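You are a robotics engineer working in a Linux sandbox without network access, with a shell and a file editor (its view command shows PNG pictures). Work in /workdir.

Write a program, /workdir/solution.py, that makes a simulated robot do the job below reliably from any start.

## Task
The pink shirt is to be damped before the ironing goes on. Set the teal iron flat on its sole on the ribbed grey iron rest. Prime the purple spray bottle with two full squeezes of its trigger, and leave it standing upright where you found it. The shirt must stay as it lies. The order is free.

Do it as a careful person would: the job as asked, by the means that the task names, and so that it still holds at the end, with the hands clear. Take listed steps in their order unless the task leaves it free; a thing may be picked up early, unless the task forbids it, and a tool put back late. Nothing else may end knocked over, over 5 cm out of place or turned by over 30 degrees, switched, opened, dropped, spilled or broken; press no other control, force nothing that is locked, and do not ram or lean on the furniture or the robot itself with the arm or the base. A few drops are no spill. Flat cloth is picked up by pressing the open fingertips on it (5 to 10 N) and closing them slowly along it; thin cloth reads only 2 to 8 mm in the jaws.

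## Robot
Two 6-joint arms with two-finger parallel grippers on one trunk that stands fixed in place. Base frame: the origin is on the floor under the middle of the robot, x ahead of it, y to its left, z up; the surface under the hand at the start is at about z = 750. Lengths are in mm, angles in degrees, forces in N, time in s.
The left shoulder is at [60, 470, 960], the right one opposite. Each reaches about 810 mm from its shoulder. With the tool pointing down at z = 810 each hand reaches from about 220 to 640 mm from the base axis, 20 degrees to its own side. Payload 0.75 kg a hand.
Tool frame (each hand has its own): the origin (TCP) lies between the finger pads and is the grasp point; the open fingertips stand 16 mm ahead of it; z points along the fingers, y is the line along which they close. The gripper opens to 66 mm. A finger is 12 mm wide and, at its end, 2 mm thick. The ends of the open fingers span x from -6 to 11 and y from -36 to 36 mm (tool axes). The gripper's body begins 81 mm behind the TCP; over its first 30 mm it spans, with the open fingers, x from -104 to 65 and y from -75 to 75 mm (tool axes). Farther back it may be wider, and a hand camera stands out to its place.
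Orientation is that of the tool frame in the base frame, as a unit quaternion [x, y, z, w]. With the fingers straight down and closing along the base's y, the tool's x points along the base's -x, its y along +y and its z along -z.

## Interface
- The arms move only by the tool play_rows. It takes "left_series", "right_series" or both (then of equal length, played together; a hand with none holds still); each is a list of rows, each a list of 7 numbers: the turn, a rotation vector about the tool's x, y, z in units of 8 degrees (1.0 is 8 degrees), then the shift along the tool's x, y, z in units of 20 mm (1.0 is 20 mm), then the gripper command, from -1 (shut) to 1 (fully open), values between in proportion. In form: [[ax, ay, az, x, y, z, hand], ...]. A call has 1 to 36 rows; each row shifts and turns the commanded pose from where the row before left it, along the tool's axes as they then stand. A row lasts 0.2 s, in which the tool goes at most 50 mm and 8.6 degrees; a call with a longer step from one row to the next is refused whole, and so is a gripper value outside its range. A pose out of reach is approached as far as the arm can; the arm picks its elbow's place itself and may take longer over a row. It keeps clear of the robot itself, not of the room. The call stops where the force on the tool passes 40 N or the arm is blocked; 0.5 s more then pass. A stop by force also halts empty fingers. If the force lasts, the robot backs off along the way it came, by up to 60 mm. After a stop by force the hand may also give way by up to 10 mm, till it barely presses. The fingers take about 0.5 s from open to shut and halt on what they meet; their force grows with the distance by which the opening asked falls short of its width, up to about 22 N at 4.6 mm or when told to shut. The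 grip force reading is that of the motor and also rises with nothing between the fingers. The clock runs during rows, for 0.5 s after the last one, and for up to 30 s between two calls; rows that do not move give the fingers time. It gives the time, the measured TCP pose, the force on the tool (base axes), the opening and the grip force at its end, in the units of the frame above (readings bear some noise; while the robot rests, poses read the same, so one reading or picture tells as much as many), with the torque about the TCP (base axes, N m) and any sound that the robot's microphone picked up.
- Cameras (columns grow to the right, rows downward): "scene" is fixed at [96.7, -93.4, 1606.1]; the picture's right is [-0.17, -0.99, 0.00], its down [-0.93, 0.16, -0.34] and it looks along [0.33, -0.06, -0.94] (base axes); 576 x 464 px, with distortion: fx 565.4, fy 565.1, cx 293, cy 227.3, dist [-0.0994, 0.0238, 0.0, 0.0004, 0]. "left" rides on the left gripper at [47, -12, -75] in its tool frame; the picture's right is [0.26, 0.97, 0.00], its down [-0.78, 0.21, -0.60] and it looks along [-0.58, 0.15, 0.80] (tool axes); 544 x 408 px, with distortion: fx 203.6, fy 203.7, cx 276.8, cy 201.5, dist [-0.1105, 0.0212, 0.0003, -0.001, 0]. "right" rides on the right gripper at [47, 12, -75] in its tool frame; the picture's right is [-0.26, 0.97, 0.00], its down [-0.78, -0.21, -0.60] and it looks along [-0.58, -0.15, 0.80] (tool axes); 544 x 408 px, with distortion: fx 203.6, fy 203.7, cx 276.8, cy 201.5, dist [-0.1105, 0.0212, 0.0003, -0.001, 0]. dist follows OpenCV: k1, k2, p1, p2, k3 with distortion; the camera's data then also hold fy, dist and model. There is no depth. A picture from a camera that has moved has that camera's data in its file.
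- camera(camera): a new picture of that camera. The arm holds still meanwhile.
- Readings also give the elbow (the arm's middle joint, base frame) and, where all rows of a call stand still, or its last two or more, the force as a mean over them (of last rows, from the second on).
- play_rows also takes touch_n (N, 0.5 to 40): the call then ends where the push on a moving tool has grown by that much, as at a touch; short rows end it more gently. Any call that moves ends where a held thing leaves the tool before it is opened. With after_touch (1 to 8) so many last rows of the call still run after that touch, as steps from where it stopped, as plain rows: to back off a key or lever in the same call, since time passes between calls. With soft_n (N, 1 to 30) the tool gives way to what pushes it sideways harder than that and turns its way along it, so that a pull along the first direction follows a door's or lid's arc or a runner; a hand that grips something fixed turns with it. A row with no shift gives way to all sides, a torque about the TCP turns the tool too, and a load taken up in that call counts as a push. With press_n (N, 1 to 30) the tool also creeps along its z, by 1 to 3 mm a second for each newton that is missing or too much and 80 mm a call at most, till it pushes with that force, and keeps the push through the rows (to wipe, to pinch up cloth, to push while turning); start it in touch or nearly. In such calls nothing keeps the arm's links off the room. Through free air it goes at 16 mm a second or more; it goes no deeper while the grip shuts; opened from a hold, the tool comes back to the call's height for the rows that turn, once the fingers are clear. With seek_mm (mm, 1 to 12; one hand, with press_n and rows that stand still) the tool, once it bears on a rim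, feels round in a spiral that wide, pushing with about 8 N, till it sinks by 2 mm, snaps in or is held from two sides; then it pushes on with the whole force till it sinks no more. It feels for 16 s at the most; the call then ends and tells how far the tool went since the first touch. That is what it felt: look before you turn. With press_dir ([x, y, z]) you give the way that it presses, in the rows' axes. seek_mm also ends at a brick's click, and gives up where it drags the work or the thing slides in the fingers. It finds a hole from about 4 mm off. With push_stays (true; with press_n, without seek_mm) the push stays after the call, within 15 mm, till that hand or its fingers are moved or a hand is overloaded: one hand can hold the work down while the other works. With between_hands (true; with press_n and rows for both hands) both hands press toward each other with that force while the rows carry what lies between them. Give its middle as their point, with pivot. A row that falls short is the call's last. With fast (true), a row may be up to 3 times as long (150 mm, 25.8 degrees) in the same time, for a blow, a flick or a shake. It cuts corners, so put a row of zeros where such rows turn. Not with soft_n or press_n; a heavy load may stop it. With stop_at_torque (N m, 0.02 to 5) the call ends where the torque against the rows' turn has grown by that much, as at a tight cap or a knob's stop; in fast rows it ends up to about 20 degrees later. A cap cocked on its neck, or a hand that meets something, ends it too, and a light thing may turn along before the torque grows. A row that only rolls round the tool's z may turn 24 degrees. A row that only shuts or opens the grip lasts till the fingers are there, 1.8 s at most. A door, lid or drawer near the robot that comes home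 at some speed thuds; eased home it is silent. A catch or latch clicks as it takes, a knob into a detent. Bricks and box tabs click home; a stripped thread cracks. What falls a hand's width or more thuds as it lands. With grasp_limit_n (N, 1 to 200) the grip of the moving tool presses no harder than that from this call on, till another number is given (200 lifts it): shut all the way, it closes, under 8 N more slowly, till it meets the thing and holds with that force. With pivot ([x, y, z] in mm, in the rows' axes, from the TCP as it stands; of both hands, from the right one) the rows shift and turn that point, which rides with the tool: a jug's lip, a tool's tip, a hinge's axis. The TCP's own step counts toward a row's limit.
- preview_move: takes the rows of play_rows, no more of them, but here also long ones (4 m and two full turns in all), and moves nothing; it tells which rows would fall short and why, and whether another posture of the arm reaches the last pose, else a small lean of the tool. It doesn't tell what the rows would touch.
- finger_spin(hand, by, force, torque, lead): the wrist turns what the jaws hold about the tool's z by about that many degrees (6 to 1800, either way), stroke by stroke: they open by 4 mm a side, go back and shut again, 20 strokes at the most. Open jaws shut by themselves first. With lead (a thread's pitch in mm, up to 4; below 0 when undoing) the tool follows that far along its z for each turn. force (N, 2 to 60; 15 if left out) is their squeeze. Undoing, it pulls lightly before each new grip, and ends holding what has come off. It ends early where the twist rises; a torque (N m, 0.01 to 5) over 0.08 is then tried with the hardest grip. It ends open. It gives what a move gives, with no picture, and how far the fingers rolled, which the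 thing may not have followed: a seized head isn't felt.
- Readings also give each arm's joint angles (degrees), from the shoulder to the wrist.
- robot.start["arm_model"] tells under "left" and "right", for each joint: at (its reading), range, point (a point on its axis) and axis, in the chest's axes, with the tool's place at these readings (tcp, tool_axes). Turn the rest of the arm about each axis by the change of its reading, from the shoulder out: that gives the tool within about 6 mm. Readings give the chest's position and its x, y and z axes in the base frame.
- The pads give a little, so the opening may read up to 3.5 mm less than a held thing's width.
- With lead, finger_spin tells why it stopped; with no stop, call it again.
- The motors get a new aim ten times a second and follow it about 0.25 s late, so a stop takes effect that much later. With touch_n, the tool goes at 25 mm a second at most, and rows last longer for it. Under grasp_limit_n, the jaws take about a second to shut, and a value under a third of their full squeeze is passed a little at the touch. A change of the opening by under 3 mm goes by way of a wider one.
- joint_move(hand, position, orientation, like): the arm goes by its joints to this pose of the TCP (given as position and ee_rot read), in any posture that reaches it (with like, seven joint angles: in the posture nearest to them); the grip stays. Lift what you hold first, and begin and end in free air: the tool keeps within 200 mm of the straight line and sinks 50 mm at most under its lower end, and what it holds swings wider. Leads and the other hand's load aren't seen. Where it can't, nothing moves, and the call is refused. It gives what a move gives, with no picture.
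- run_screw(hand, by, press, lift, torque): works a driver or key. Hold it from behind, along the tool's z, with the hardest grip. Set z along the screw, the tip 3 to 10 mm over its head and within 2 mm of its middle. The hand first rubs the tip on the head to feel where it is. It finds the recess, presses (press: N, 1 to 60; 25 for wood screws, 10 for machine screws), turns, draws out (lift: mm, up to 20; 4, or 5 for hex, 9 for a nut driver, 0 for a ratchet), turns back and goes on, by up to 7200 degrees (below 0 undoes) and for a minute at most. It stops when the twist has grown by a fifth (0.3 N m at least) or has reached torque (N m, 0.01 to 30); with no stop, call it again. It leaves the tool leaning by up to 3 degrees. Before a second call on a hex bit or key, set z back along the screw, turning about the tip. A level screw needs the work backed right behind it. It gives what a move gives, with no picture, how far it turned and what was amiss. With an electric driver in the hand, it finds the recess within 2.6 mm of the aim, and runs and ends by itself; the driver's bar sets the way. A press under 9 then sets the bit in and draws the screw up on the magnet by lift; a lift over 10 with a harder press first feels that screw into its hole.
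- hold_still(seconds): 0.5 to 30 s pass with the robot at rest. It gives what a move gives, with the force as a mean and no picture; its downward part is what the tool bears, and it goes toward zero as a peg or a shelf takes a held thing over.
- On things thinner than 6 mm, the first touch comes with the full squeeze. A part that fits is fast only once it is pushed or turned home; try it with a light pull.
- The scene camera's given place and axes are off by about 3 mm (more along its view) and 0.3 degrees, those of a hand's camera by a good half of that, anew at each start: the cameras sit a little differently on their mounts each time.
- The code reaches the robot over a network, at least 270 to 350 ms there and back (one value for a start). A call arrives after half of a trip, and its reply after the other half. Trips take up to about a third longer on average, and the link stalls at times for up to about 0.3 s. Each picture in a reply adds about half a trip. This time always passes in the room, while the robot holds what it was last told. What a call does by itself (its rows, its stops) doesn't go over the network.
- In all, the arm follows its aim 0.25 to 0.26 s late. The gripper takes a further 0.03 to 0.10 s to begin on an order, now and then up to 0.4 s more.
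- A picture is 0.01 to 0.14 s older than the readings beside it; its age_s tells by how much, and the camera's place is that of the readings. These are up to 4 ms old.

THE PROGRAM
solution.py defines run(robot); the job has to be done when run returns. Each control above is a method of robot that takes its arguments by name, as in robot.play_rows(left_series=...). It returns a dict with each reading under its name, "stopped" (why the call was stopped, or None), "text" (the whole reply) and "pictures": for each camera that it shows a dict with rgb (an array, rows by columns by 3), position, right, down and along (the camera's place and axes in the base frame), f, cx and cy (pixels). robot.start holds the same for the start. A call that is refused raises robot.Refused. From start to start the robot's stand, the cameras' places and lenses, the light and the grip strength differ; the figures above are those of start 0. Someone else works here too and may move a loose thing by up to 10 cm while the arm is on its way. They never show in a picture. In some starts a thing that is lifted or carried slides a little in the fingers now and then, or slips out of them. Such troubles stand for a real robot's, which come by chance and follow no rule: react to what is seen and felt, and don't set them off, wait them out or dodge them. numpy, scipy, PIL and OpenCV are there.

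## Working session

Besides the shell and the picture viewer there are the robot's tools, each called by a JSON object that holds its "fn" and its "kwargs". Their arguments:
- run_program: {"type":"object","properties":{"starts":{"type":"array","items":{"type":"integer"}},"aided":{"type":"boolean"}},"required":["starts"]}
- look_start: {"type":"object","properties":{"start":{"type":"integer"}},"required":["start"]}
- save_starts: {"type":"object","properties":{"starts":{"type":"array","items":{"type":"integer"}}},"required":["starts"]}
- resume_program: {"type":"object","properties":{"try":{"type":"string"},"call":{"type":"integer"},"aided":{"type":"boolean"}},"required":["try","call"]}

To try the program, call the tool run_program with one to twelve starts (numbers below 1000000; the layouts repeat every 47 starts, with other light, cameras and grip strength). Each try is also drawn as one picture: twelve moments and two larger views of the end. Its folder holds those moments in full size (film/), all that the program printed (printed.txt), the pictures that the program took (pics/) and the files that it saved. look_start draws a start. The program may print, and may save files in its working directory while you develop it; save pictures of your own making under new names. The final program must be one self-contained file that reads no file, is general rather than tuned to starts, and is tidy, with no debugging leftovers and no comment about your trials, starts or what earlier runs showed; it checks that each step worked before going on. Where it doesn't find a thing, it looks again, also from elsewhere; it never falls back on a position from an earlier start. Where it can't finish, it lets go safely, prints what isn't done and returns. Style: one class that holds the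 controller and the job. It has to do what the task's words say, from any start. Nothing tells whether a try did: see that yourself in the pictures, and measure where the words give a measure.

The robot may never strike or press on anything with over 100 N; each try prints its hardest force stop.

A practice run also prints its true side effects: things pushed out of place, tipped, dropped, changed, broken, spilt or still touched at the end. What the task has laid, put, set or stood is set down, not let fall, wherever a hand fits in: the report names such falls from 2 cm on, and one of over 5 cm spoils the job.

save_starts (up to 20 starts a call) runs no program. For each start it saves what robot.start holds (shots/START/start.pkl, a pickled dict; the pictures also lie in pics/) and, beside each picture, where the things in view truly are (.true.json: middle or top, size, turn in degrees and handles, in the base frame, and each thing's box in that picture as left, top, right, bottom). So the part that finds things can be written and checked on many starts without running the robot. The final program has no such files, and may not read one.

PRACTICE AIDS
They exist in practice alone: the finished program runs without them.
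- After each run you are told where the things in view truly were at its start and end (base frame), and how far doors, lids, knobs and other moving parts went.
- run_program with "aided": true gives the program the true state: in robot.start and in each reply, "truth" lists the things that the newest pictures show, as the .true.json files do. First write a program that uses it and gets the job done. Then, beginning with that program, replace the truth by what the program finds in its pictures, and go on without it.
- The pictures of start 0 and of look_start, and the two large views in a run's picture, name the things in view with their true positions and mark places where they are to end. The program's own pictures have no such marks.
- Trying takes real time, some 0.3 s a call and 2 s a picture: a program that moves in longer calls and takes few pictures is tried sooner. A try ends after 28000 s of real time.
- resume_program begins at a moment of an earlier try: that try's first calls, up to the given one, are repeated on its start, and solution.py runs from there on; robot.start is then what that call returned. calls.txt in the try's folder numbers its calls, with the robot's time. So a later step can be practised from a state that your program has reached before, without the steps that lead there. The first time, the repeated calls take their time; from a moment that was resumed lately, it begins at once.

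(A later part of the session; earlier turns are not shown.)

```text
  . 132.4 settle<prime_bottle l n15 [412.3  19.8 907.8] F [-3  8 -2] w 65.8 0.1 [  71.9   51.8   80.7 -100.9   82.9  136. ]  I[369, -235, 820] y91 t0 z761 B[445, 23, 862] y-85 t0 R[359, -230, 755] y-90 t0 trig -0.0 
   settled True [ 1.  -0.7 -1.3 -0.1  0.  -0.1] sag [ 0.  -0.4 -0.3 -0.2 -0.1 -0. ]
  . 135.1 withdraw<prime_bottle l n9 [363.9  13.4 906. ] F [ 0 -8 -4] w 65.8 0.1 [ 77.5  51.   82.8 -97.3  87.2 136.9]  I[369, -235, 820] y91 t0 z761 B[445, 23, 862] y-85 t0 R[359, -230, 755] y-90 t0 trig -0.0 
  . 140.3 withdraw<prime_bottle l n22 [ 299.4  490.2 1088. ] F [-1  0 -5] w 65.8 0.1 [ -6.1 -22.1 106.9   1.5  95.4  -6.1]  I[369, -235, 820] y91 t0 z761 R[359, -230, 755] y-90 t0 trig -0.0 
   settled True [ 0.6 -0.2  2.   1.5 -0.   0.2] sag [ 1.  -0.5 -0.3 -1.2  0.2  1.1]
   settled True [ 0.4 -0.3 -3.3 -0.8  1.3 -0.2] sag [ 0.3  0.2 -0.3 -0.3  0.1  0.5]
PIC 15 scene overviews<survey  I[369, -235, 820] y91 t0 z761 R[359, -230, 755] y-90 t0 trig -0.0
   search 3 [ 367.4 -232.4  757.3] yaw 91.1 tilt 0.2 share 0.89
   search 4 [442.2  14.4 750. ] yaw 94.4 tilt 0.1 share 0.91
   search 7 [ 357.7 -231.3  750. ] yaw 90.2 tilt 0.0 share 0.51
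done 2

start 13: the program ran to its end; ended at 155 s after 74 calls; force stops 0; side effects: none; picture: runs/018_start13/film.png
truly, at the start (base frame, mm): iron middle [560.0, -7.0, 817.0], turned 179.0 degrees; silicone iron rest middle [460.0, -130.0, 755.0], turned -90.0 degrees; linen spray trigger middle [550.0, 139.0, 930.0], turned to -0.0 degrees (shut 0.0, open 20.0); linen spray middle [550.0, 108.0, 862.0], turned -90.0 degrees; heat dial middle [575.0, -7.0, 817.0], turned to 0.0 degrees (shut 0.0, open 270.0); iron plug middle [410.0, -420.0, 755.0], turned 0.0 degrees; cord guard middle [702.0, -10.0, 842.0], turned to -10.0 degrees (shut -10.0, open 100.0); socket switch middle [482.0, -413.0, 752.0], turned to 12.0 degrees (shut -12.0, open 12.0)
truly, at the end (base frame, mm): iron middle [467.0, -138.0, 820.0], turned 89.0 degrees; silicone iron rest middle [460.0, -130.0, 755.0], turned -90.0 degrees; linen spray trigger middle [535.0, 157.0, 930.0], turned to -0.0 degrees (shut 0.0, open 20.0); iron plug middle [410.0, -420.0, 755.0], turned 0.0 degrees; cord guard middle [463.0, -277.0, 861.0], turned to -8.3 degrees (shut -10.0, open 100.0); socket switch middle [482.0, -413.0, 752.0], turned to 12.0 degrees (shut -12.0, open 12.0)
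truly, parts that move: linen spray trigger turns from 0 (shut) to 20 (open) degrees: -0 at the start, -0 to 20 on the way, -0 at the end; heat dial turns from 0 (shut) to 270 (open) degrees: 0 at the start, 0 to 0 on the way, 0 at the end; cord guard turns from -10 (shut) to 100 (open) degrees: -10 at the start, -10 to -5.9 on the way, -8.3 at the end; socket switch turns from -12 (shut) to 12 (open) degrees: 12 at the start, 12 to 12 on the way, 12 at the end
2  0.2]
PIC 13 left prime_bottle  I[467, -138, 820] y89 t0 z761 B[549, 121, 864] y-92 t3 R[460, -130, 755] y-90 t0 trig -0.0
   track [546.8  97.  758.7] yaw 84.7 tilt 4.5 share 0.86 change [ 0.1 -0.5 -1.6 -2.2 -0.4 -0.6]
      jaws in bottle [ 11.3  -2.1 148.3   0.5  -2.    2.5] off [-0.1 -2.3 -0.5]
  . 138.3 settle<prime_bottle l n5 [543.3 104.  908.1] F [ 2 -2 -4] w 66.2 0.1 [  51.3   45.9   93.  -125.4   65.7  143.6]  I[467, -138, 820] y89 t0 z761 B[548, 124, 863] y-92 t1 R[460, -130, 755] y-90 t0 trig -0.0 
  . 140.0 settle<prime_bottle l n4 [542.8 102.8 906.1] F [ 1 -2 -2] w 66.2 0.0 [  51.3   45.9   93.2 -125.8   65.2  143.5]  I[467, -138, 820] y89 t0 z761 B[549, 123, 863] y-92 t2 R[460, -130, 755] y-90 t0 trig -0.0 
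   settled True [ 0.5  1.2  0.3 -0.2 -0.   0.3] sag [ 0.2 -0.6  0.  -0.2  0.1  0.1]
PIC 14 left prime_bottle  I[467, -138, 820] y89 t0 z761 B[549, 123, 863] y-92 t2 R[460, -130, 755] y-90 t0 trig -0.0
   track [545.7  96.8 757.8] yaw 84.5 tilt 3.6 share 0.84 change [-1.1 -0.2 -1.  -1.2 -0.1 -0.2]
      jaws in bottle [ 11.1  -1.2 147.9   0.2  -1.3   1.8] off [-0.1 -2.3 -0.5]
  . 144.7 settle<prime_bottle l n16 [506.5 108.9 906.1] F [ 0  0 -1] w 66.2 0.1 [  54.7   43.   100.3 -123.9   69.8  147.3]  I[467, -138, 820] y89 t0 z761 B[541, 127, 862] y-78 t0 R[460, -130, 755] y-90 t0 trig -0.0 
  . 146.4 settle<prime_bottle l n4 [506.2 107.8 903.3] F [ 1 -1 -3] w 66.2 0.1 [  54.7   43.3  100.3 -124.4   69.8  147.7]  I[467, -138, 820] y89 t0 z761 B[541, 127, 862] y-78 t0 R[460, -130, 755] y-90 t0 trig -0.0 
   settled True [ 0.9  1.2  0.7  0.  -0.   0.3] sag [ 0.  -0.4 -0.1 -0.3  0.1  0.1]
  . 149.2 withdraw<prime_bottle l n9 [457.1 110.8 903.2] F [ 4 -9 -6] w 66.2 0.1 [  60.2   40.3  107.7 -120.6   74.8  150. ]  I[467, -138, 820] y89 t0 z761 B[541, 127, 862] y-78 t0 R[460, -130, 755] y-90 t0 trig -0.0 
  . 154.3 withdraw<prime_bottle l n21 [ 299.   494.1 1090.2] F [ 2 -1 -2] w 66.2 0.1 [ -6.4 -22.  106.4   0.8  96.   -6.1]  I[467, -138, 820] y89 t0 z761 R[460, -130, 755] y-90 t0 trig -0.0 
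   settled True [ 1.  -4.1 -0.2  0.8 -0.2 -0.2] sag [ 1.  -0.4  0.2 -0.9 -0.2  1.3]
   settled True [ 1.1  2.5 -2.7 -0.8  0.6  0.5] sag [ 0.9 -0.2  0.5 -0.9 -0.2  0.9]
PIC 15 scene overviews<survey  I[467, -138, 820] y89 t0 z761 R[460, -130, 755] y-90 t0 trig -0.0
   search 3 [ 465.9 -133.   757.2] yaw 88.5 tilt 0.3 share 0.93
   search 4 [541.7 122.4 750. ] yaw 101.5 tilt 0.0 share 0.90
   search 7 [ 458.8 -126.6  750. ] yaw 90.1 tilt 0.0 share 0.68
done 2

start 14: the program ran to its end; ended at 127 s after 60 calls; force stops 0; side effects: none; picture: runs/018_start14/film.png
truly, at the start (base frame, mm): iron middle [560.0, -57.0, 817.0], turned 179.0 degrees; silicone iron rest middle [460.0, -180.0, 755.0], turned -90.0 degrees; linen spray trigger middle [550.0, 89.0, 930.0], turned to -0.0 degrees (shut 0.0, open 20.0); linen spray middle [550.0, 58.0, 862.0], turned -90.0 degrees; heat dial middle [575.0, -57.0, 817.0], turned to 0.0 degrees (shut 0.0, open 270.0); iron plug middle [410.0, -470.0, 755.0], turned 0.0 degrees
truly, at the end (base frame, mm): iron middle [470.0, -180.0, 820.0], turned 89.0 degrees; silicone iron rest middle [460.0, -180.0, 755.0], turned -90.0 degrees; linen spray trigger middle [548.0, 105.0, 930.0], turned to -0.0 degrees (shut 0.0, open 20.0); cord guard middle [467.0, -319.0, 862.0], turned to -6.1 degrees (shut -10.0, open 100.0); iron plug middle [410.0, -470.0, 755.0], turned 0.0 degrees; socket switch middle [482.0, -463.0, 752.0], turned to 12.0 degrees (shut -12.0, open 12.0); heat dial middle [470.0, -195.0, 822.0], turned to 0.0 degrees (shut 0.0, open 270.0)
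truly, parts that move: linen spray trigger turns from 0 (shut) to 20 (open) degrees: -0 at the start, -0 to 20 on the way, -0 at the end; heat dial turns from 0 (shut) to 270 (open) degrees: 0 at the start, 0 to 0 on the way, 0 at the end; socket switch turns from -12 (shut) to 12 (open) degrees: 12 at the start, 12 to 12 on the way, 12 at the end; cord guard turns from -10 (shut) to 100 (open) degrees: -10 at the start, -10 to -6.1 on the way, -6.1 at the end
0.6  0.2 -0.6  0.3  0.2]
PIC 13 left prime_bottle  I[470, -180, 820] y89 t0 z761 B[548, 72, 863] y-91 t1 R[460, -180, 755] y-90 t0 trig -0.0
   track [555.9  64.3 757.5] yaw 88.4 tilt 1.9 share 0.88 change [ 1.3  0.1 -0.9 -2.5 -0.6 -0.2]
      jaws in bottle [  9.5  -1.4 149.2   0.6  -2.7   2.1] off [0.6 0.4 0.2]
  . 111.1 settle<prime_bottle l n6 [550.9  74.7 903.5] F [ 4 -4 -2] w 66.0 0.1 [  53.7   51.    81.6 -117.    65.1  137.4]  I[470, -180, 820] y89 t0 z761 B[548, 75, 862] y-91 t0 R[460, -180, 755] y-90 t0 trig -0.0 
  . 112.7 settle<prime_bottle l n4 [552.8  74.3 906.5] F [ 0  2 -1] w 66.0 0.1 [  53.6   51.    81.1 -117.    65.   136.9]  I[470, -180, 820] y89 t0 z761 B[548, 75, 862] y-91 t0 R[460, -180, 755] y-90 t0 trig -0.0 
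   settled True [ 0.1  0.8 -1.  -0.1  0.   0.1] sag [ 0.1 -0.6 -0.1 -0.5  0.3  0.2]
PIC 14 left prime_bottle  I[470, -180, 820] y89 t0 z761 B[548, 75, 862] y-91 t0 R[460, -180, 755] y-90 t0 trig -0.0
   track [555.6  64.1 756.6] yaw 88.8 tilt 1.2 share 0.86 change [-0.3 -0.1 -0.9 -1.3  0.   0.4]
      jaws in bottle [ 11.   -0.3 149.3  -0.1  -1.5   1.5] off [0.6 0.4 0.2]
  . 117.2 settle<prime_bottle l n15 [517.4  76.1 903.8] F [-3  6 -1] w 66.0 0.0 [  56.9   48.4   87.6 -115.5   69.1  140.9]  I[470, -180, 820] y89 t0 z761 B[548, 75, 862] y-91 t0 R[460, -180, 755] y-90 t0 trig -0.0 
  . 118.9 settle<prime_bottle l n4 [517.1  77.9 902.2] F [-1  0 -4] w 66.0 0.0 [  56.9   48.3   87.7 -114.9   69.1  141. ]  I[470, -180, 820] y89 t0 z761 B[548, 75, 862] y-91 t0 R[460, -180, 755] y-90 t0 trig -0.0 
   settled True [ 0.5 -0.1  1.3  0.2 -0.3 -0.2] sag [-0.1 -0.7  0.2 -0.7  0.4  0.2]
  . 121.6 withdraw<prime_bottle l n9 [467.5  76.8 902.3] F [ 2 -4 -6] w 66.0 0.0 [  62.4   45.5   94.6 -111.7   74.4  143.2]  I[470, -180, 820] y89 t0 z761 B[548, 75, 862] y-91 t0 R[460, -180, 755] y-90 t0 trig -0.0 
  . 126.7 withdraw<prime_bottle l n21 [ 300.3  494.1 1089.5] F [6 1 1] w 66.0 0.1 [ -6.3 -21.8 106.4   0.8  95.7  -5.6]  I[470, -180, 820] y89 t0 z761 R[460, -180, 755] y-90 t0 trig -0.0 
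   settled True [-0.3 -4.1  0.5  0.8 -0.2 -0.6] sag [ 1.  -1.1  0.4 -1.2  0.   1.2]
   settled True [ 1.8  1.7  1.2 -0.6  0.7  0.5] sag [ 0.6 -0.2 -0.3 -0.9  0.5  0.7]
PIC 15 scene overviews<survey  I[470, -180, 820] y89 t0 z761 R[460, -180, 755] y-90 t0 trig -0.0
   search 3 [ 471.9 -182.1  759.5] yaw 89.0 tilt 0.7 share 0.96
   search 4 [552.   63.1 750. ] yaw 90.2 tilt 0.1 share 0.91
   search 7 [ 460.8 -183.6  750. ] yaw 89.9 tilt 0.0 share 0.48
done 2

start 15: the program ran to its end; ended at 168 s after 82 calls; force stops 0; side effects: sprayer was pushed out of place; picture: runs/018_start15/film.png
truly, at the start (base frame, mm): iron middle [460.0, -57.0, 817.0], turned 179.0 degrees; silicone iron rest middle [360.0, -180.0, 755.0], turned -90.0 degrees; linen spray trigger middle [450.0, 89.0, 930.0], turned to -0.0 degrees (shut 0.0, open 20.0); linen spray middle [450.0, 58.0, 862.0], turned -90.0 degrees; heat dial middle [475.0, -57.0, 817.0], turned to 0.0 degrees (shut 0.0, open 270.0); cord guard middle [602.0, -60.0, 842.0], turned to -10.0 degrees (shut -10.0, open 100.0); iron plug middle [310.0, -470.0, 755.0], turned 0.0 degrees; socket switch middle [382.0, -463.0, 752.0], turned to 12.0 degrees (shut -12.0, open 12.0)
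truly, at the end (base frame, mm): iron middle [360.0, -186.0, 820.0], turned 91.0 degrees; silicone iron rest middle [359.0, -180.0, 755.0], turned -90.0 degrees; linen spray trigger middle [411.0, 106.0, 930.0], turned to -0.0 degrees (shut 0.0, open 20.0); cord guard middle [362.0, -325.0, 860.0], turned to -9.5 degrees (shut -10.0, open 100.0); iron plug middle [310.0, -470.0, 755.0], turned 0.0 degrees; socket switch middle [382.0, -463.0, 752.0], turned to 12.0 degrees (shut -12.0, open 12.0); heat dial middle [361.0, -201.0, 822.0], turned to 0.0 degrees (shut 0.0, open 270.0)
truly, parts that move: linen spray trigger turns from 0 (shut) to 20 (open) degrees: -0 at the start, -0 to 20 on the way, -0 at the end; heat dial turns from 0 (shut) to 270 (open) degrees: 0 at the start, 0 to 0 on the way, 0 at the end; cord guard turns from -10 (shut) to 100 (open) degrees: -10 at the start, -10 to -9.4 on the way, -9.5 at the end; socket switch turns from -12 (shut) to 12 (open) degrees: 12 at the start, 12 to 12 on the way, 12 at the end
0.3 -0.3 -0.2 -0.1 -0.1  0.1]
PIC 17 left prime_bottle  I[360, -186, 820] y91 t0 z761 B[445, 70, 864] y-88 t3 R[359, -180, 755] y-90 t0 trig -0.0
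   track [443.7  83.3 744.9] yaw 94.2 tilt 3.4 share 0.88 change [ 1.9  0.3 -0.7 -1.8 -1.5  0.1]
      jaws in bottle [ 10.8  -2.2 147.7   1.1  -2.    2.1] off [-0.1  0.3  1.8]
  . 151.7 settle<prime_bottle l n5 [446.7  92.2 891.7] F [ 1  2 -1] w 66.0 0.0 [  64.8   44.6   96.2 -103.3   76.5  139.1]  I[360, -186, 820] y91 t0 z761 B[445, 73, 863] y-88 t1 R[359, -180, 755] y-90 t0 trig -0.0 
   settled True [ 0.2 -0.7  0.5 -0.2 -0.1 -0.3] sag [ 0.3 -0.3 -0.1 -0.4 -0.2  0.3]
PIC 18 left prime_bottle  I[360, -186, 820] y91 t0 z761 B[445, 73, 863] y-88 t1 R[359, -180, 755] y-90 t0 trig -0.0
   track [443.8  84.  744.1] yaw 94.7 tilt 2.4 share 0.88 change [ 0.1  0.7 -0.8 -1.7 -0.1  0.5]
      jaws in bottle [ 10.7   0.4 147.7   0.   -1.9   1.8] off [-0.1  0.3  1.8]
  . 156.2 settle<prime_bottle l n15 [409.9  90.2 891.6] F [ 1 -2 -4] w 66.0 0.1 [  69.3   43.    99.8 -100.    79.5  143. ]  I[360, -186, 820] y91 t0 z761 B[434, 76, 862] y-66 t0 R[359, -180, 755] y-90 t0 trig -0.0 
  . 158.0 settle<prime_bottle l n5 [411.1  90.4 892.4] F [-2  2 -2] w 65.9 0.1 [  69.2   43.    99.8 -100.3   79.5  142.4]  I[360, -186, 820] y91 t0 z761 B[435, 76, 863] y-67 t1 R[359, -180, 755] y-90 t0 trig -0.0 
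  . 159.7 settle<prime_bottle l n4 [412.3  92.7 892.4] F [-2  6  0] w 65.9 0.0 [ 69.   43.   99.6 -99.9  79.8 142.4]  I[360, -186, 820] y91 t0 z761 B[435, 79, 863] y-68 t1 R[359, -180, 755] y-90 t0 trig -0.0 
   settled True [-0.3 -0.4  0.   0.2 -0.1 -0.3] sag [-0.1 -0.3  0.  -0.5  0.1 -0.2]
  . 162.2 withdraw<prime_bottle l n8 [364.8  86.8 896.9] F [-1  3 -1] w 66.0 0.0 [ 75.4  41.6 102.2 -95.1  84.1 142.7]  I[360, -186, 820] y91 t0 z761 B[428, 81, 862] y-57 t0 R[359, -180, 755] y-90 t0 trig -0.0 
  . 167.2 withdraw<prime_bottle l n20 [ 299.6  488.4 1087.2] F [4 0 0] w 66.0 0.1 [ -5.4 -22.  107.    1.2  95.4  -5.3]  I[360, -186, 820] y91 t0 z761 R[359, -180, 755] y-90 t0 trig -0.0 
   settled True [ 0.4  1.6  2.8  1.3 -0.2  0. ] sag [ 0.7 -0.3 -0.4 -1.   0.1  0.5]
   settled True [ 5.3  0.1 -2.6 -0.9  0.3 -0.1] sag [ 0.5  0.4 -0.3 -0.6 -0.1  0.8]
PIC 19 scene overviews<survey  I[360, -186, 820] y91 t0 z761 R[359, -180, 755] y-90 t0 trig -0.0
   search 3 [ 363.1 -188.7  765.5] yaw 90.4 tilt 0.3 share 0.87
   search 4 [436.1  70.4 750. ] yaw 123.2 tilt 0.0 share 0.87
   search 7 [ 362.4 -185.2  750. ] yaw 89.8 tilt 0.0 share 0.84
done 2

start 16: the program ran to its end; ended at 135 s after 69 calls; force stops 0; side effects: none; picture: runs/018_start16/film.png
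truly, at the start (base frame, mm): iron middle [510.0, -57.0, 817.0], turned 179.0 degrees; silicone iron rest middle [410.0, -180.0, 755.0], turned -90.0 degrees; linen spray trigger middle [500.0, 89.0, 930.0], turned to -0.0 degrees (shut 0.0, open 20.0); linen spray middle [500.0, 58.0, 862.0], turned -90.0 degrees; heat dial middle [525.0, -57.0, 817.0], turned to 0.0 degrees (shut 0.0, open 270.0); cord guard middle [652.0, -60.0, 842.0], turned to -10.0 degrees (shut -10.0, open 100.0); iron plug middle [360.0, -470.0, 755.0], turned 0.0 degrees; socket switch middle [432.0, -463.0, 752.0], turned to 12.0 degrees (shut -12.0, open 12.0)
truly, at the end (base frame, mm): iron middle [419.0, -186.0, 820.0], turned 92.0 degrees; silicone iron rest middle [409.0, -181.0, 755.0], turned -90.0 degrees; linen spray trigger middle [466.0, 105.0, 930.0], turned to -0.0 degrees (shut 0.0, open 20.0); cord guard middle [423.0, -325.0, 861.0], turned to -8.2 degrees (shut -10.0, open 100.0); iron plug middle [360.0, -470.0, 755.0], turned 0.0 degrees; socket switch middle [432.0, -463.0, 752.0], turned to 12.0 degrees (shut -12.0, open 12.0); heat dial middle [420.0, -201.0, 822.0], turned to 0.0 degrees (shut 0.0, open 270.0)
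truly, parts that move: linen spray trigger turns from 0 (shut) to 20 (open) degrees: -0 at the start, -0 to 20 on the way, -0 at the end; heat dial turns from 0 (shut) to 270 (open) degrees: 0 at the start, 0 to 0 on the way, 0 at the end; cord guard turns from -10 (shut) to 100 (open) degrees: -10 at the start, -10 to -7.7 on the way, -8.2 at the end; socket switch turns from -12 (shut) to 12 (open) degrees: 12 at the start, 12 to 12 on the way, 12 at the end
.4  0.3  0.3]
PIC 13 left prime_bottle  I[419, -186, 820] y92 t0 z761 B[497, 68, 865] y-91 t4 R[409, -181, 755] y-90 t0 trig -0.0
   track [505.8  68.7 757.4] yaw 91.1 tilt 1.8 share 0.84 change [ 1.2  1.  -0.8 -1.  -0.9 -0.3]
      jaws in bottle [ 10.9  -0.7 149.4   0.8  -1.2   2.3] off [-1.6 -2.9  1.2]
  . 118.7 settle<prime_bottle l n5 [503.2  82.3 904.2] F [-2  2  0] w 66.2 0.1 [  58.6   47.3   89.2 -111.8   71.4  138.6]  I[419, -186, 820] y92 t0 z761 B[497, 71, 864] y-91 t2 R[409, -181, 755] y-90 t0 trig -0.0 
   settled True [ 0.1 -0.3 -0.9  0.1  0.3  0. ] sag [ 0.3 -0.3  0.1 -0.2  0.2  0.1]
PIC 14 left prime_bottle  I[419, -186, 820] y92 t0 z761 B[497, 71, 864] y-91 t2 R[409, -181, 755] y-90 t0 trig -0.0
   track [505.3  68.7 756.8] yaw 91.2 tilt 0.4 share 0.80 change [-0.5  0.  -0.6 -1.6 -0.   0.1]
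      jaws in bottle [ 11.3  -0.5 148.9  -0.3  -1.4   1.9] off [-1.6 -2.9  1.2]
  . 123.0 settle<prime_bottle l n15 [467.3  83.6 898.6] F [ 1 -1 -5] w 66.2 0.0 [  62.4   45.5   94.5 -109.4   74.7  142.4]  I[419, -186, 820] y92 t0 z761 B[485, 77, 862] y-71 t0 R[409, -181, 755] y-90 t0 trig -0.0 
  . 124.9 settle<prime_bottle l n5 [467.2  84.1 899.1] F [-1  2 -3] w 66.2 0.0 [  62.4   45.4   94.6 -109.2   74.8  142.3]  I[419, -186, 820] y92 t0 z761 B[485, 77, 862] y-71 t0 R[409, -181, 755] y-90 t0 trig -0.0 
  . 126.5 settle<prime_bottle l n4 [467.4  83.5 900.2] F [-1 -2 -6] w 66.2 0.1 [  62.4   45.4   94.5 -109.4   74.8  141.9]  I[419, -186, 820] y92 t0 z761 B[486, 76, 863] y-71 t0 R[409, -181, 755] y-90 t0 trig -0.0 
   settled False [ 0.3  0.5  1.8 -0.5 -0.1  0.1] sag [ 0.1 -1.   0.3 -0.2  0.3  0.1]
  . 129.3 withdraw<prime_bottle l n9 [418.3  80.1 904.9] F [ 0  0 -3] w 66.2 0.1 [  68.4   42.8   99.4 -105.1   79.4  143.3]  I[419, -186, 820] y92 t0 z761 B[480, 78, 862] y-62 t0 R[409, -181, 755] y-90 t0 trig -0.0 
  . 134.4 withdraw<prime_bottle l n21 [ 296.2  490.1 1086. ] F [ 1  0 -4] w 66.2 0.1 [ -5.7 -22.5 107.6   1.   95.6  -5.5]  I[419, -186, 820] y92 t0 z761 R[409, -181, 755] y-90 t0 trig -0.0 
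   settled True [ 3.8 -0.1  4.   1.  -0.6 -0.2] sag [ 0.9 -0.5 -0.3 -1.1  0.1  0.9]
   settled True [ 1.9  1.4  0.7 -1.   0.7  0.3] sag [ 0.8  0.2 -0.4 -0.7  0.2  0.7]
PIC 15 scene overviews<survey  I[419, -186, 820] y92 t0 z761 R[409, -181, 755] y-90 t0 trig -0.0
   search 3 [ 421.1 -188.6  757.5] yaw 91.6 tilt 0.0 share 0.90
   search 4 [486.3  66.6 750. ] yaw 117.4 tilt 0.0 share 0.88
   search 7 [ 411.1 -183.3  750. ] yaw 90.0 tilt 0.0 share 0.63
done 2

start 17: the program ran to its end; ended at 124 s after 57 calls; force stops 0; side effects: none; picture: runs/018_start17/film.png
truly, at the start (base frame, mm): iron middle [510.0, -7.0, 817.0], turned 179.0 degrees; silicone iron rest middle [410.0, -130.0, 755.0], turned -90.0 degrees; linen spray trigger middle [500.0, 139.0, 930.0], turned to -0.0 degrees (shut 0.0, open 20.0); heat dial middle [525.0, -7.0, 817.0], turned to 0.0 degrees (shut 0.0, open 270.0); linen spray middle [500.0, 108.0, 862.0], turned -90.0 degrees; iron plug middle [360.0, -420.0, 755.0], turned 0.0 degrees; cord guard middle [652.0, -10.0, 842.0], turned to -10.0 degrees (shut -10.0, open 100.0); socket switch middle [432.0, -413.0, 752.0], turned to 12.0 degrees (shut -12.0, open 12.0); iron cord middle [546.0, -359.0, 616.0]
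truly, at the end (base frame, mm): iron middle [404.0, -131.0, 820.0], turned 91.0 degrees; silicone iron rest middle [410.0, -130.0, 755.0], turned -90.0 degrees; linen spray trigger middle [485.0, 158.0, 930.0], turned to -0.0 degrees (shut 0.0, open 20.0); cord guard middle [406.0, -270.0, 862.0], turned to -7.0 degrees (shut -10.0, open 100.0); iron plug middle [360.0, -420.0, 755.0], turned 0.0 degrees; socket switch middle [432.0, -413.0, 752.0], turned to 12.0 degrees (shut -12.0, open 12.0); heat dial middle [404.0, -146.0, 822.0], turned to 0.0 degrees (shut 0.0, open 270.0)
truly, parts that move: linen spray trigger turns from 0 (shut) to 20 (open) degrees: -0 at the start, -0 to 20 on the way, -0 at the end; heat dial turns from 0 (shut) to 270 (open) degrees: 0 at the start, 0 to 0 on the way, 0 at the end; cord guard turns from -10 (shut) to 100 (open) degrees: -10 at the start, -10 to -7 on the way, -7 at the end; socket switch turns from -12 (shut) to 12 (open) degrees: 12 at the start, 12 to 12 on the way, 12 at the end
4  0.2]
PIC 13 left prime_bottle  I[404, -131, 820] y91 t0 z761 B[499, 118, 865] y-92 t4 R[410, -130, 755] y-90 t0 trig -0.0
   track [499.9 106.  759.3] yaw 86.8 tilt 3.3 share 0.88 change [-0.8  0.2 -0.9 -1.4  0.2 -0.3]
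      jaws in bottle [ 11.6  -1.7 148.5  -0.   -1.5   2.4] off [ 2.5  1.4 -2.3]
  . 106.7 settle<prime_bottle l n5 [499.8 112.5 908.8] F [ 0  3 -1] w 65.9 0.1 [  55.8   42.2  100.5 -120.3   70.8  145.8]  I[404, -131, 820] y91 t0 z761 B[498, 121, 864] y-92 t2 R[410, -130, 755] y-90 t0 trig -0.0 
   settled True [-1.1 -0.3  0.5  0.3 -0.  -0.1] sag [ 0.3 -0.5  0.1 -0.4  0.4 -0. ]
PIC 14 left prime_bottle  I[404, -131, 820] y91 t0 z761 B[498, 121, 864] y-92 t2 R[410, -130, 755] y-90 t0 trig -0.0
   track [500.6 106.3 758.7] yaw 86.6 tilt 2.4 share 0.88 change [ 0.8  0.2 -0.5 -1.5 -0.4 -0.2]
      jaws in bottle [ 11.3  -1.5 147.4   0.4  -1.2   2.2] off [ 2.5  1.4 -2.3]
  . 111.5 settle<prime_bottle l n16 [462.7 116.4 909.5] F [ 4 -4 -3] w 65.9 0.1 [  59.7   39.9  106.7 -118.6   75.2  149.8]  I[404, -131, 820] y91 t0 z761 B[482, 124, 864] y-86 t7 R[410, -130, 755] y-90 t0 trig -0.0 
  . 113.2 settle<prime_bottle l n4 [462.2 116.5 905.8] F [ 4 -8 -7] w 65.9 0.0 [  59.7   40.2  106.9 -118.6   74.9  149.9]  I[404, -131, 820] y91 t0 z761 B[491, 129, 862] y-77 t0 R[410, -130, 755] y-90 t0 trig -0.0 
  . 114.9 settle<prime_bottle l n4 [462.2 116.5 907. ] F [ 2 -1 -2] w 65.9 0.1 [  59.7   39.9  106.9 -118.5   74.7  149.9]  I[404, -131, 820] y91 t0 z761 B[491, 129, 862] y-77 t0 R[410, -130, 755] y-90 t0 trig -0.0 
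   settled True [ 1.4  0.7  0.3  0.1 -0.2  0.3] sag [-0.1 -0.4 -0.2 -0.2  0.2 -0.3]
  . 117.6 withdraw<prime_bottle l n9 [414.4 116.4 907.4] F [ 1 -2 -2] w 65.9 0.1 [  66.    37.9  112.2 -113.6   79.4  151.5]  I[404, -131, 820] y91 t0 z761 B[491, 129, 862] y-77 t0 R[410, -130, 755] y-90 t0 trig -0.0 
  . 122.8 withdraw<prime_bottle l n20 [ 297.   490.  1084.9] F [ 2 -1 -3] w 65.9 0.2 [ -5.8 -22.1 107.5   1.1  95.6  -5.8]  I[404, -131, 820] y91 t0 z761 R[410, -130, 755] y-90 t0 trig -0.0 
   settled True [ 3.   0.   5.1  1.1 -0.8  0.1] sag [ 0.8 -0.4 -0.5 -1.   0.2  0.9]
   settled True [ 0.5 -0.8 -1.7 -0.9  0.9 -0.3] sag [ 0.3  0.2 -0.1 -0.5  0.1  0.4]
PIC 15 scene overviews<survey  I[404, -131, 820] y91 t0 z761 R[410, -130, 755] y-90 t0 trig -0.0
   search 3 [ 408.4 -128.4  748.6] yaw 91.4 tilt 0.5 share 0.88
   search 4 [494.  121.3 750. ] yaw 103.0 tilt 0.0 share 0.91
   search 7 [ 412.6 -128.1  750. ] yaw 90.1 tilt 0.0 share 0.70
done 2

start 18: the program ran to its end; ended at 122 s after 60 calls; force stops 0; side effects: none; picture: runs/018_start18/film.png
truly, at the start (base frame, mm): iron middle [460.0, -107.0, 817.0], turned 179.0 degrees; silicone iron rest middle [360.0, -230.0, 755.0], turned -90.0 degrees; linen spray trigger middle [450.0, 39.0, 930.0], turned to -0.0 degrees (shut 0.0, open 20.0); heat dial middle [475.0, -107.0, 817.0], turned to 0.0 degrees (shut 0.0, open 270.0); linen spray middle [450.0, 8.0, 862.0], turned -90.0 degrees; cord guard middle [602.0, -110.0, 842.0], turned to -10.0 degrees (shut -10.0, open 100.0); iron plug middle [310.0, -520.0, 755.0], turned 0.0 degrees; socket switch middle [382.0, -513.0, 752.0], turned to 12.0 degrees (shut -12.0, open 12.0)
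truly, at the end (base frame, mm): iron middle [349.0, -236.0, 820.0], turned 94.0 degrees; silicone iron rest middle [360.0, -230.0, 755.0], turned -90.0 degrees; linen spray trigger middle [432.0, 56.0, 930.0], turned to -0.0 degrees (shut 0.0, open 20.0); cord guard middle [360.0, -374.0, 860.0], turned to -9.9 degrees (shut -10.0, open 100.0); iron plug middle [310.0, -520.0, 755.0], turned 0.0 degrees; socket switch middle [382.0, -513.0, 752.0], turned to 12.0 degrees (shut -12.0, open 12.0); heat dial middle [350.0, -251.0, 822.0], turned to 0.0 degrees (shut 0.0, open 270.0)
truly, parts that move: linen spray trigger turns from 0 (shut) to 20 (open) degrees: -0 at the start, -0 to 20 on the way, -0 at the end; heat dial turns from 0 (shut) to 270 (open) degrees: 0 at the start, 0 to 0 on the way, 0 at the end; cord guard turns from -10 (shut) to 100 (open) degrees: -10 at the start, -10 to -9.3 on the way, -9.9 at the end; socket switch turns from -12 (shut) to 12 (open) degrees: 12 at the start, 12 to 12 on the way, 12 at the end
[ 3 -5 -1] w 66.0 0.0 [  65.5   49.7   82.9 -101.2   73.9  127.7]  I[349, -236, 820] y94 t0 z761 B[447, 20, 864] y-91 t3 R[360, -230, 755] y-90 t0 trig -0.0 
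   settled True [-0.6 -0.5 -1.  -0.3 -0.1 -0. ] sag [ 0.3 -0.3  0.1 -0.4  0.1  0.4]
PIC 13 left prime_bottle  I[349, -236, 820] y94 t0 z761 B[447, 20, 864] y-91 t3 R[360, -230, 755] y-90 t0 trig -0.0
   track [456.6  44.8 747. ] yaw 93.0 tilt 4.4 share 0.88 change [ 2.2  0.8 -0.4 -1.5 -1.1  0.1]
      jaws in bottle [ 10.9  -0.9 148.6   1.   -1.8   1.9] off [-0.3  1.7  1.8]
  . 107.3 settle<prime_bottle l n5 [459.2  48.1 894.5] F [-1  4 -1] w 66.0 0.0 [  65.5   49.7   84.3 -102.5   75.   131.2]  I[349, -236, 820] y94 t0 z761 B[446, 23, 863] y-91 t2 R[360, -230, 755] y-90 t0 trig -0.0 
   settled True [ 0.6 -0.1 -0.3 -0.1  0.2  0. ] sag [ 0.2 -0.3  0.  -0.3 -0.1  0.3]
PIC 14 left prime_bottle  I[349, -236, 820] y94 t0 z761 B[446, 23, 863] y-91 t2 R[360, -230, 755] y-90 t0 trig -0.0
   track [456.3  45.2 746.1] yaw 93.2 tilt 2.9 share 0.84 change [-0.3  0.4 -0.9 -1.5 -0.4  0.2]
      jaws in bottle [ 10.8  -0.5 148.5   0.1  -1.6   1.9] off [-0.3  1.7  1.8]
  . 111.9 settle<prime_bottle l n15 [423.5  49.2 891.7] F [-2  3 -2] w 66.0 0.1 [  69.4   48.    89.  -100.7   78.2  135.2]  I[349, -236, 820] y94 t0 z761 B[438, 26, 862] y-77 t0 R[360, -230, 755] y-90 t0 trig -0.0 
  . 113.6 settle<prime_bottle l n4 [423.9  49.  893.6] F [ 0  4 -2] w 66.0 0.0 [ 69.4  47.9  88.4 -99.8  78.3 134.6]  I[349, -236, 820] y94 t0 z761 B[438, 26, 862] y-77 t0 R[360, -230, 755] y-90 t0 trig -0.0 
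   settled True [-0.4  0.1  0.6  0.1 -0.1 -0.3] sag [ 0.3 -0.5 -0.  -0.1  0.1  0.1]
  . 116.1 withdraw<prime_bottle l n8 [374.6  44.6 895.2] F [ 2 -3 -4] w 66.0 0.1 [ 75.4  46.5  91.3 -95.6  82.7 135.6]  I[349, -236, 820] y94 t0 z761 B[438, 26, 862] y-77 t0 R[360, -230, 755] y-90 t0 trig -0.0 
  . 121.2 withdraw<prime_bottle l n21 [ 299.5  491.8 1088.5] F [ 1 -1 -3] w 66.0 0.0 [ -6.2 -22.1 106.8   1.2  95.4  -6.1]  I[349, -236, 820] y94 t0 z761 R[360, -230, 755] y-90 t0 trig -0.0 
   settled True [ 0.5 -1.8  1.5  1.1  0.1  0. ] sag [ 1.  -0.5 -0.3 -1.   0.3  1.1]
   settled True [ 1.7  0.9 -1.  -0.8  1.1 -0.1] sag [ 0.6  0.5 -0.4 -0.6  0.2  0.7]
PIC 15 scene overviews<survey  I[349, -236, 820] y94 t0 z761 R[360, -230, 755] y-90 t0 trig -0.0
   search 3 [ 355.  -239.1  756.6] yaw 94.6 tilt 0.6 share 0.89
   search 4 [445.9  15.8 750. ] yaw 102.7 tilt 0.0 share 0.88
   search 7 [ 365.4 -232.6  750. ] yaw 90.2 tilt 0.0 share 0.75
done 2

start 19: the program ran to its end; ended at 213 s after 102 calls; force stops 1, the hardest at 40 N; side effects: none; picture: runs/018_start19/film.png
truly, at the start (base frame, mm): iron middle [560.0, -7.0, 817.0], turned 179.0 degrees; silicone iron rest middle [460.0, -130.0, 755.0], turned -90.0 degrees; linen spray trigger middle [550.0, 139.0, 930.0], turned to -0.0 degrees (shut 0.0, open 20.0); linen spray middle [550.0, 108.0, 862.0], turned -90.0 degrees; heat dial middle [575.0, -7.0, 817.0], turned to 0.0 degrees (shut 0.0, open 270.0); iron plug middle [410.0, -420.0, 755.0], turned 0.0 degrees; socket switch middle [482.0, -413.0, 752.0], turned to 12.0 degrees (shut -12.0, open 12.0); cord guard middle [702.0, -10.0, 842.0], turned to -10.0 degrees (shut -10.0, open 100.0)
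truly, at the end (base frame, mm): iron middle [463.0, -118.0, 820.0], turned 97.0 degrees; silicone iron rest middle [459.0, -131.0, 755.0], turned -90.0 degrees; linen spray trigger middle [551.0, 150.0, 930.0], turned to -0.0 degrees (shut 0.0, open 20.0); iron plug middle [410.0, -420.0, 755.0], turned 0.0 degrees; cord guard middle [479.0, -256.0, 863.0], turned to -3.9 degrees (shut -10.0, open 100.0); socket switch middle [482.0, -413.0, 752.0], turned to 12.0 degrees (shut -12.0, open 12.0)
truly, parts that move: linen spray trigger turns from 0 (shut) to 20 (open) degrees: -0 at the start, -0 to 20 on the way, -0 at the end; heat dial turns from 0 (shut) to 270 (open) degrees: 0 at the start, 0 to 0 on the way, 0 at the end; socket switch turns from -12 (shut) to 12 (open) degrees: 12 at the start, 12 to 12 on the way, 12 at the end; cord guard turns from -10 (shut) to 100 (open) degrees: -10 at the start, -10 to -2.9 on the way, -3.9 at the end
 -0.2 -1. ]
      jaws in bottle [ 10.5  -0.7 149.3   0.3  -2.    3.3] off [ 1.9 -1.8  3.6]
  . 195.3 settle<prime_bottle l n5 [546.5 112.9 899.1] F [ 0 -2 -3] w 66.1 0.0 [  50.4   46.    94.  -125.6   65.   146.8]  I[463, -118, 820] y97 t0 z761 B[549, 120, 862] y-93 t0 R[459, -131, 755] y-90 t0 trig -0.0 
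  . 197.2 settle<prime_bottle l n5 [548.  116.7 900.7] F [ 2 -2 -5] w 66.1 0.0 [  50.2   45.6   94.1 -124.9   64.9  146.3]  I[463, -118, 820] y97 t0 z761 B[549, 120, 862] y-93 t0 R[459, -131, 755] y-90 t0 trig -0.0 
  . 198.8 settle<prime_bottle l n4 [548.1 115.5 905. ] F [ 1 -1 -2] w 66.1 0.1 [  50.2   45.3   94.1 -125.3   65.   147.1]  I[463, -118, 820] y97 t0 z761 B[549, 120, 862] y-93 t0 R[459, -131, 755] y-90 t0 trig -0.0 
   settled False [ 0.1  0.7 -2.2  0.5  0.2  0.1] sag [ 0.1 -1.1  0.4 -0.2 -0.1  0. ]
PIC 22 left prime_bottle  I[463, -118, 820] y97 t0 z761 B[549, 120, 862] y-93 t0 R[459, -131, 755] y-90 t0 trig -0.0
   track [552.5 101.9 752.7] yaw 85.8 tilt 0.8 share 0.87 change [-0.7 -0.5 -0.8 -0.9  0.3  0.1]
      jaws in bottle [ 12.5  -0.2 150.3  -0.5  -0.4   1.8] off [ 1.9 -1.8  3.6]
  . 203.2 settle<prime_bottle l n15 [514.7 119.4 902. ] F [ 3 -4 -3] w 66.1 0.0 [  53.3   42.8  100.5 -123.5   68.6  149.7]  I[463, -118, 820] y97 t0 z761 B[549, 120, 862] y-93 t0 R[459, -131, 755] y-90 t0 trig -0.0 
  . 204.8 settle<prime_bottle l n4 [512.8 119.9 902. ] F [ 0  2 -1] w 66.1 0.2 [  53.6   42.8  100.5 -122.7   69.   149.4]  I[463, -118, 820] y97 t0 z761 B[549, 120, 862] y-93 t0 R[459, -131, 755] y-90 t0 trig -0.0 
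   settled True [ 0.3 -0.6 -0.7 -0.1  0.1 -0.3] sag [ 0.2 -1.   0.5 -0.1 -0.1  0.1]
  . 207.4 withdraw<prime_bottle l n9 [463.6 121.9 900.9] F [ 0  2 -1] w 66.1 0.1 [  59.2   40.   107.9 -118.9   74.1  151.9]  I[463, -118, 820] y97 t0 z761 B[549, 120, 862] y-93 t0 R[459, -131, 755] y-90 t0 trig -0.0 
  . 212.3 withdraw<prime_bottle l n20 [ 297.4  487.9 1086.4] F [-1 -2 -5] w 66.1 0.0 [ -5.  -23.  107.9   0.9  94.7  -5.3]  I[463, -118, 820] y97 t0 z761 R[459, -131, 755] y-90 t0 trig -0.0 
   settled True [2.6 2.1 3.6 0.8 0.6 0.3] sag [ 0.5 -0.5 -0.5 -0.8  0.5  0.4]
   settled True [-1.1 -0.7 -2.3 -1.8  1.1 -0.3] sag [ 0.8  0.4 -0.4 -0.5  0.2  0.7]
PIC 23 scene overviews<survey  I[463, -118, 820] y97 t0 z761 R[459, -131, 755] y-90 t0 trig -0.0
   search 3 [ 467.1 -116.2  760.3] yaw 96.8 tilt 0.3 share 0.93
   search 4 [554.3 112.8 750. ] yaw 86.8 tilt 0.0 share 0.89
   search 7 [ 463.5 -128.6  750. ] yaw 90.1 tilt 0.0 share 0.64
done 2

start 20: the program ran to its end; ended at 125 s after 61 calls; force stops 0; side effects: none; picture: runs/018_start20/film.png
truly, at the start (base frame, mm): iron middle [560.0, -57.0, 817.0], turned 179.0 degrees; silicone iron rest middle [460.0, -180.0, 755.0], turned -90.0 degrees; linen spray trigger middle [550.0, 89.0, 930.0], turned to -0.0 degrees (shut 0.0, open 20.0); linen spray middle [550.0, 58.0, 862.0], turned -90.0 degrees; heat dial middle [575.0, -57.0, 817.0], turned to 0.0 degrees (shut 0.0, open 270.0); cord guard middle [702.0, -60.0, 842.0], turned to -10.0 degrees (shut -10.0, open 100.0); iron plug middle [410.0, -470.0, 755.0], turned 0.0 degrees
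truly, at the end (base frame, mm): iron middle [469.0, -181.0, 820.0], turned 88.0 degrees; silicone iron rest middle [460.0, -180.0, 755.0], turned -90.0 degrees; linen spray trigger middle [549.0, 99.0, 930.0], turned to -0.0 degrees (shut 0.0, open 20.0); cord guard middle [465.0, -320.0, 861.0], turned to -7.4 degrees (shut -10.0, open 100.0); iron plug middle [410.0, -470.0, 755.0], turned 0.0 degrees; socket switch middle [482.0, -463.0, 752.0], turned to 12.0 degrees (shut -12.0, open 12.0); heat dial middle [468.0, -196.0, 822.0], turned to 0.0 degrees (shut 0.0, open 270.0)
truly, parts that move: linen spray trigger turns from 0 (shut) to 20 (open) degrees: -0 at the start, -0 to 20 on the way, -0 at the end; heat dial turns from 0 (shut) to 270 (open) degrees: 0 at the start, 0 to 0 on the way, 0 at the end; cord guard turns from -10 (shut) to 100 (open) degrees: -10 at the start, -10 to -7 on the way, -7.4 at the end; socket switch turns from -12 (shut) to 12 (open) degrees: 12 at the start, 12 to 12 on the way, 12 at the end
0] w 65.8 0.1 [  52.9   52.5   77.5 -113.7   66.4  132.4]  I[469, -181, 820] y88 t0 z761 B[548, 66, 863] y-92 t1 R[460, -180, 755] y-90 t0 trig -0.0 
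   settled True [ 0.2  0.4  0.2 -0.3 -0.1 -0. ] sag [ 0.3 -0.4  0.1 -0.6  0.2  0.5]
PIC 13 left prime_bottle  I[469, -181, 820] y88 t0 z761 B[548, 66, 863] y-92 t1 R[460, -180, 755] y-90 t0 trig -0.0
   track [570.6  73.8 761.3] yaw 91.9 tilt 2.3 share 0.90 change [ 1.2 -0.3 -0.  -1.5 -0.6 -0.4]
      jaws in bottle [ 10.9  -0.1 147.2   0.6  -1.9   2.4] off [-0.5 -1.1  1.7]
  . 110.9 settle<prime_bottle l n5 [561.6  84.7 906.1] F [  7 -11  -6] w 65.6 0.0 [  52.7   52.3   78.8 -115.2   66.8  136.1]  I[469, -181, 820] y88 t0 z761 B[549, 68, 862] y-92 t0 R[460, -180, 755] y-90 t0 trig -0.0 
  . 112.7 settle<prime_bottle l n5 [562.8  85.2 907.7] F [ 1  0 -2] w 65.9 0.3 [  52.7   52.2   78.6 -114.9   66.7  135.5]  I[469, -181, 820] y88 t0 z761 B[549, 68, 862] y-92 t0 R[460, -180, 755] y-90 t0 trig -0.0 
   settled True [0.4 1.4 0.2 0.1 0.  0.1] sag [ 0.  -0.6  0.2 -0.5  0.2  0.1]
PIC 14 left prime_bottle  I[469, -181, 820] y88 t0 z761 B[549, 68, 862] y-92 t0 R[460, -180, 755] y-90 t0 trig -0.0
   track [571.   73.7 761. ] yaw 91.9 tilt 1.9 share 0.84 change [ 0.4 -0.1 -0.3 -1.1  0.1  0. ]
      jaws in bottle [ 10.9   1.2 147.4  -0.1  -1.    1.9] off [-0.5 -1.1  1.7]
  . 117.1 settle<prime_bottle l n15 [528.9  86.8 905.1] F [-2  1 -4] w 66.0 0.0 [  55.8   49.4   85.4 -113.8   70.3  138.9]  I[469, -181, 820] y88 t0 z761 B[549, 68, 862] y-92 t0 R[460, -180, 755] y-90 t0 trig -0.0 
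   settled True [ 0.1  0.1  1.1 -0.5 -0.1  0.1] sag [ 0.1 -0.7  0.2 -0.4  0.2  0.3]
  . 119.7 withdraw<prime_bottle l n9 [479.6  83.6 905.6] F [ 0  2 -4] w 66.0 0.1 [  61.1   46.4   92.3 -110.7   75.3  141.6]  I[469, -181, 820] y88 t0 z761 B[549, 68, 862] y-92 t0 R[460, -180, 755] y-90 t0 trig -0.0 
  . 124.8 withdraw<prime_bottle l n21 [ 297.2  488.8 1087.9] F [ 4 -1 -3] w 66.0 0.0 [ -5.4 -22.2 107.    1.1  95.9  -5.3]  I[469, -181, 820] y88 t0 z761 R[460, -180, 755] y-90 t0 trig -0.0 
   settled True [ 2.8  1.2  2.1  1.1 -0.5 -0.1] sag [ 0.7 -0.3 -0.4 -1.   0.1  0.5]
   settled True [ 4.   0.4  0.  -0.7  1.   0.3] sag [ 0.7  0.3 -0.3 -0.8  0.   0.6]
PIC 15 scene overviews<survey  I[469, -181, 820] y88 t0 z761 R[460, -180, 755] y-90 t0 trig -0.0
   search 3 [ 474.8 -178.8  761. ] yaw 88.1 tilt 0.2 share 0.94
   search 4 [555.4  61.1 750. ] yaw 87.8 tilt 0.1 share 0.94
   search 7 [ 466.3 -179.6  750. ] yaw 89.9 tilt 0.0 share 0.59
done 2

start 21: the program ran to its end; ended at 127 s after 63 calls; force stops 0; side effects: none; picture: runs/018_start21/film.png
truly, at the start (base frame, mm): iron middle [460.0, -57.0, 817.0], turned 179.0 degrees; silicone iron rest middle [360.0, -180.0, 755.0], turned -90.0 degrees; linen spray trigger middle [450.0, 89.0, 930.0], turned to -0.0 degrees (shut 0.0, open 20.0); linen spray middle [450.0, 58.0, 862.0], turned -90.0 degrees; heat dial middle [475.0, -57.0, 817.0], turned to 0.0 degrees (shut 0.0, open 270.0); cord guard middle [602.0, -60.0, 842.0], turned to -10.0 degrees (shut -10.0, open 100.0); socket switch middle [382.0, -463.0, 752.0], turned to 12.0 degrees (shut -12.0, open 12.0); iron plug middle [310.0, -470.0, 755.0], turned 0.0 degrees; iron cord middle [496.0, -409.0, 616.0]
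truly, at the end (base frame, mm): iron middle [367.0, -183.0, 820.0], turned 90.0 degrees; silicone iron rest middle [360.0, -180.0, 755.0], turned -90.0 degrees; linen spray trigger middle [441.0, 94.0, 930.0], turned to -0.0 degrees (shut 0.0, open 20.0); cord guard middle [366.0, -322.0, 861.0], turned to -8.0 degrees (shut -10.0, open 100.0); iron plug middle [310.0, -470.0, 755.0], turned 0.0 degrees; socket switch middle [382.0, -463.0, 752.0], turned to 12.0 degrees (shut -12.0, open 12.0); heat dial middle [367.0, -198.0, 822.0], turned to 0.0 degrees (shut 0.0, open 270.0)
truly, parts that move: linen spray trigger turns from 0 (shut) to 20 (open) degrees: -0 at the start, -0 to 20 on the way, -0 at the end; heat dial turns from 0 (shut) to 270 (open) degrees: 0 at the start, 0 to 0 on the way, 0 at the end; cord guard turns from -10 (shut) to 100 (open) degrees: -10 at the start, -10 to -8 on the way, -8 at the end; socket switch turns from -12 (shut) to 12 (open) degrees: 12 at the start, 12 to 12 on the way, 12 at the end
ck [435.4  54.3 746.9] yaw 93.3 tilt 1.9 share 0.84 change [-5.6  5.   0.3  0.9 -0.   4.9]
      jaws in bottle [ 11.6  -6.  161.5  -0.3   2.   -2.6] off [0.6 2.9 1.3]
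  . 111.2 settle<prime_bottle l n9 [438.6  61.7 898.4] F [0 0 0] w 65.7 0.1 [  67.1   46.5   90.6 -102.1   77.   137.1]  I[367, -183, 820] y90 t0 z761 B[444, 64, 862] y-84 t0 R[360, -180, 755] y-90 t0 trig -0.0 
  . 113.1 settle<prime_bottle l n5 [437.4  64.6 894.3] F [-2  6  1] w 65.7 0.0 [  67.2   46.8   91.2 -102.2   77.4  137.5]  I[367, -183, 820] y90 t0 z761 B[444, 64, 862] y-84 t0 R[360, -180, 755] y-90 t0 trig -0.0 
   settled True [ 0.1 -1.3  0.4 -0.3  0.1 -0.1] sag [ 0.1 -0.3  0.   0.  -0.   0.4]
PIC 13 left prime_bottle  I[367, -183, 820] y90 t0 z761 B[444, 64, 862] y-84 t0 R[360, -180, 755] y-90 t0 trig -0.0
   track [437.2  53.9 747.2] yaw 94.0 tilt 1.3 share 0.84 change [ 1.7 -0.3  0.3 -0.9 -0.3  0.7]
      jaws in bottle [ 14.4   1.  146.5   0.1  -1.2   1.4] off [0.6 2.9 1.3]
   settled True [ 1.   0.7  0.6 -1.2 -0.2  0.6] sag [ 0.1 -0.3  0.   0.  -0.   0.4]
PIC 14 left prime_bottle  I[367, -183, 820] y90 t0 z761 B[444, 64, 862] y-84 t0 R[360, -180, 755] y-90 t0 trig -0.0
   track [437.3  53.9 747.2] yaw 94.1 tilt 1.3 share 0.82 change [ 0.1  0.   0.   0.  -0.   0. ]
      jaws in bottle [ 14.4   1.  146.5   0.1  -1.2   1.4] off [0.6 2.9 1.3]
  . 118.4 settle<prime_bottle l n15 [403.4  61.7 894.8] F [-2  8  0] w 65.7 0.1 [ 71.4  46.   93.1 -98.7  81.1 139.3]  I[367, -183, 820] y90 t0 z761 B[444, 64, 862] y-84 t0 R[360, -180, 755] y-90 t0 trig -0.0 
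   settled True [ 0.2 -0.2  0.8  0.1  0.1 -0.2] sag [ 0.1 -0.4  0.1 -0.1 -0.2  0.2]
  . 121.0 withdraw<prime_bottle l n9 [354.7  56.4 894.4] F [-2  5 -1] w 65.7 0.2 [ 77.5  45.1  95.4 -94.2  85.1 140. ]  I[367, -183, 820] y90 t0 z761 B[444, 64, 862] y-84 t0 R[360, -180, 755] y-90 t0 trig -0.0 
  . 125.9 withdraw<prime_bottle l n20 [ 299.3  489.9 1087.5] F [ 1  0 -3] w 65.7 0.0 [ -5.9 -22.2 107.    1.3  95.3  -6. ]  I[367, -183, 820] y90 t0 z761 R[360, -180, 755] y-90 t0 trig -0.0 
   settled True [ 0.7  0.1  2.5  1.3 -0.   0.2] sag [ 1.  -0.5 -0.4 -0.9  0.2  1.1]
   settled True [ 0.9  0.4 -2.5 -0.8  0.8 -0.1] sag [ 0.6 -0.   0.  -0.4 -0.4  0.3]
PIC 15 scene overviews<survey  I[367, -183, 820] y90 t0 z761 R[360, -180, 755] y-90 t0 trig -0.0
   search 3 [ 371.6 -178.6  759. ] yaw 89.5 tilt 0.2 share 0.95
   search 4 [449.4  58.9 750. ] yaw 95.2 tilt 0.1 share 0.89
   search 7 [ 364.9 -177.2  750. ] yaw 90.1 tilt 0.0 share 0.50
done 2
```

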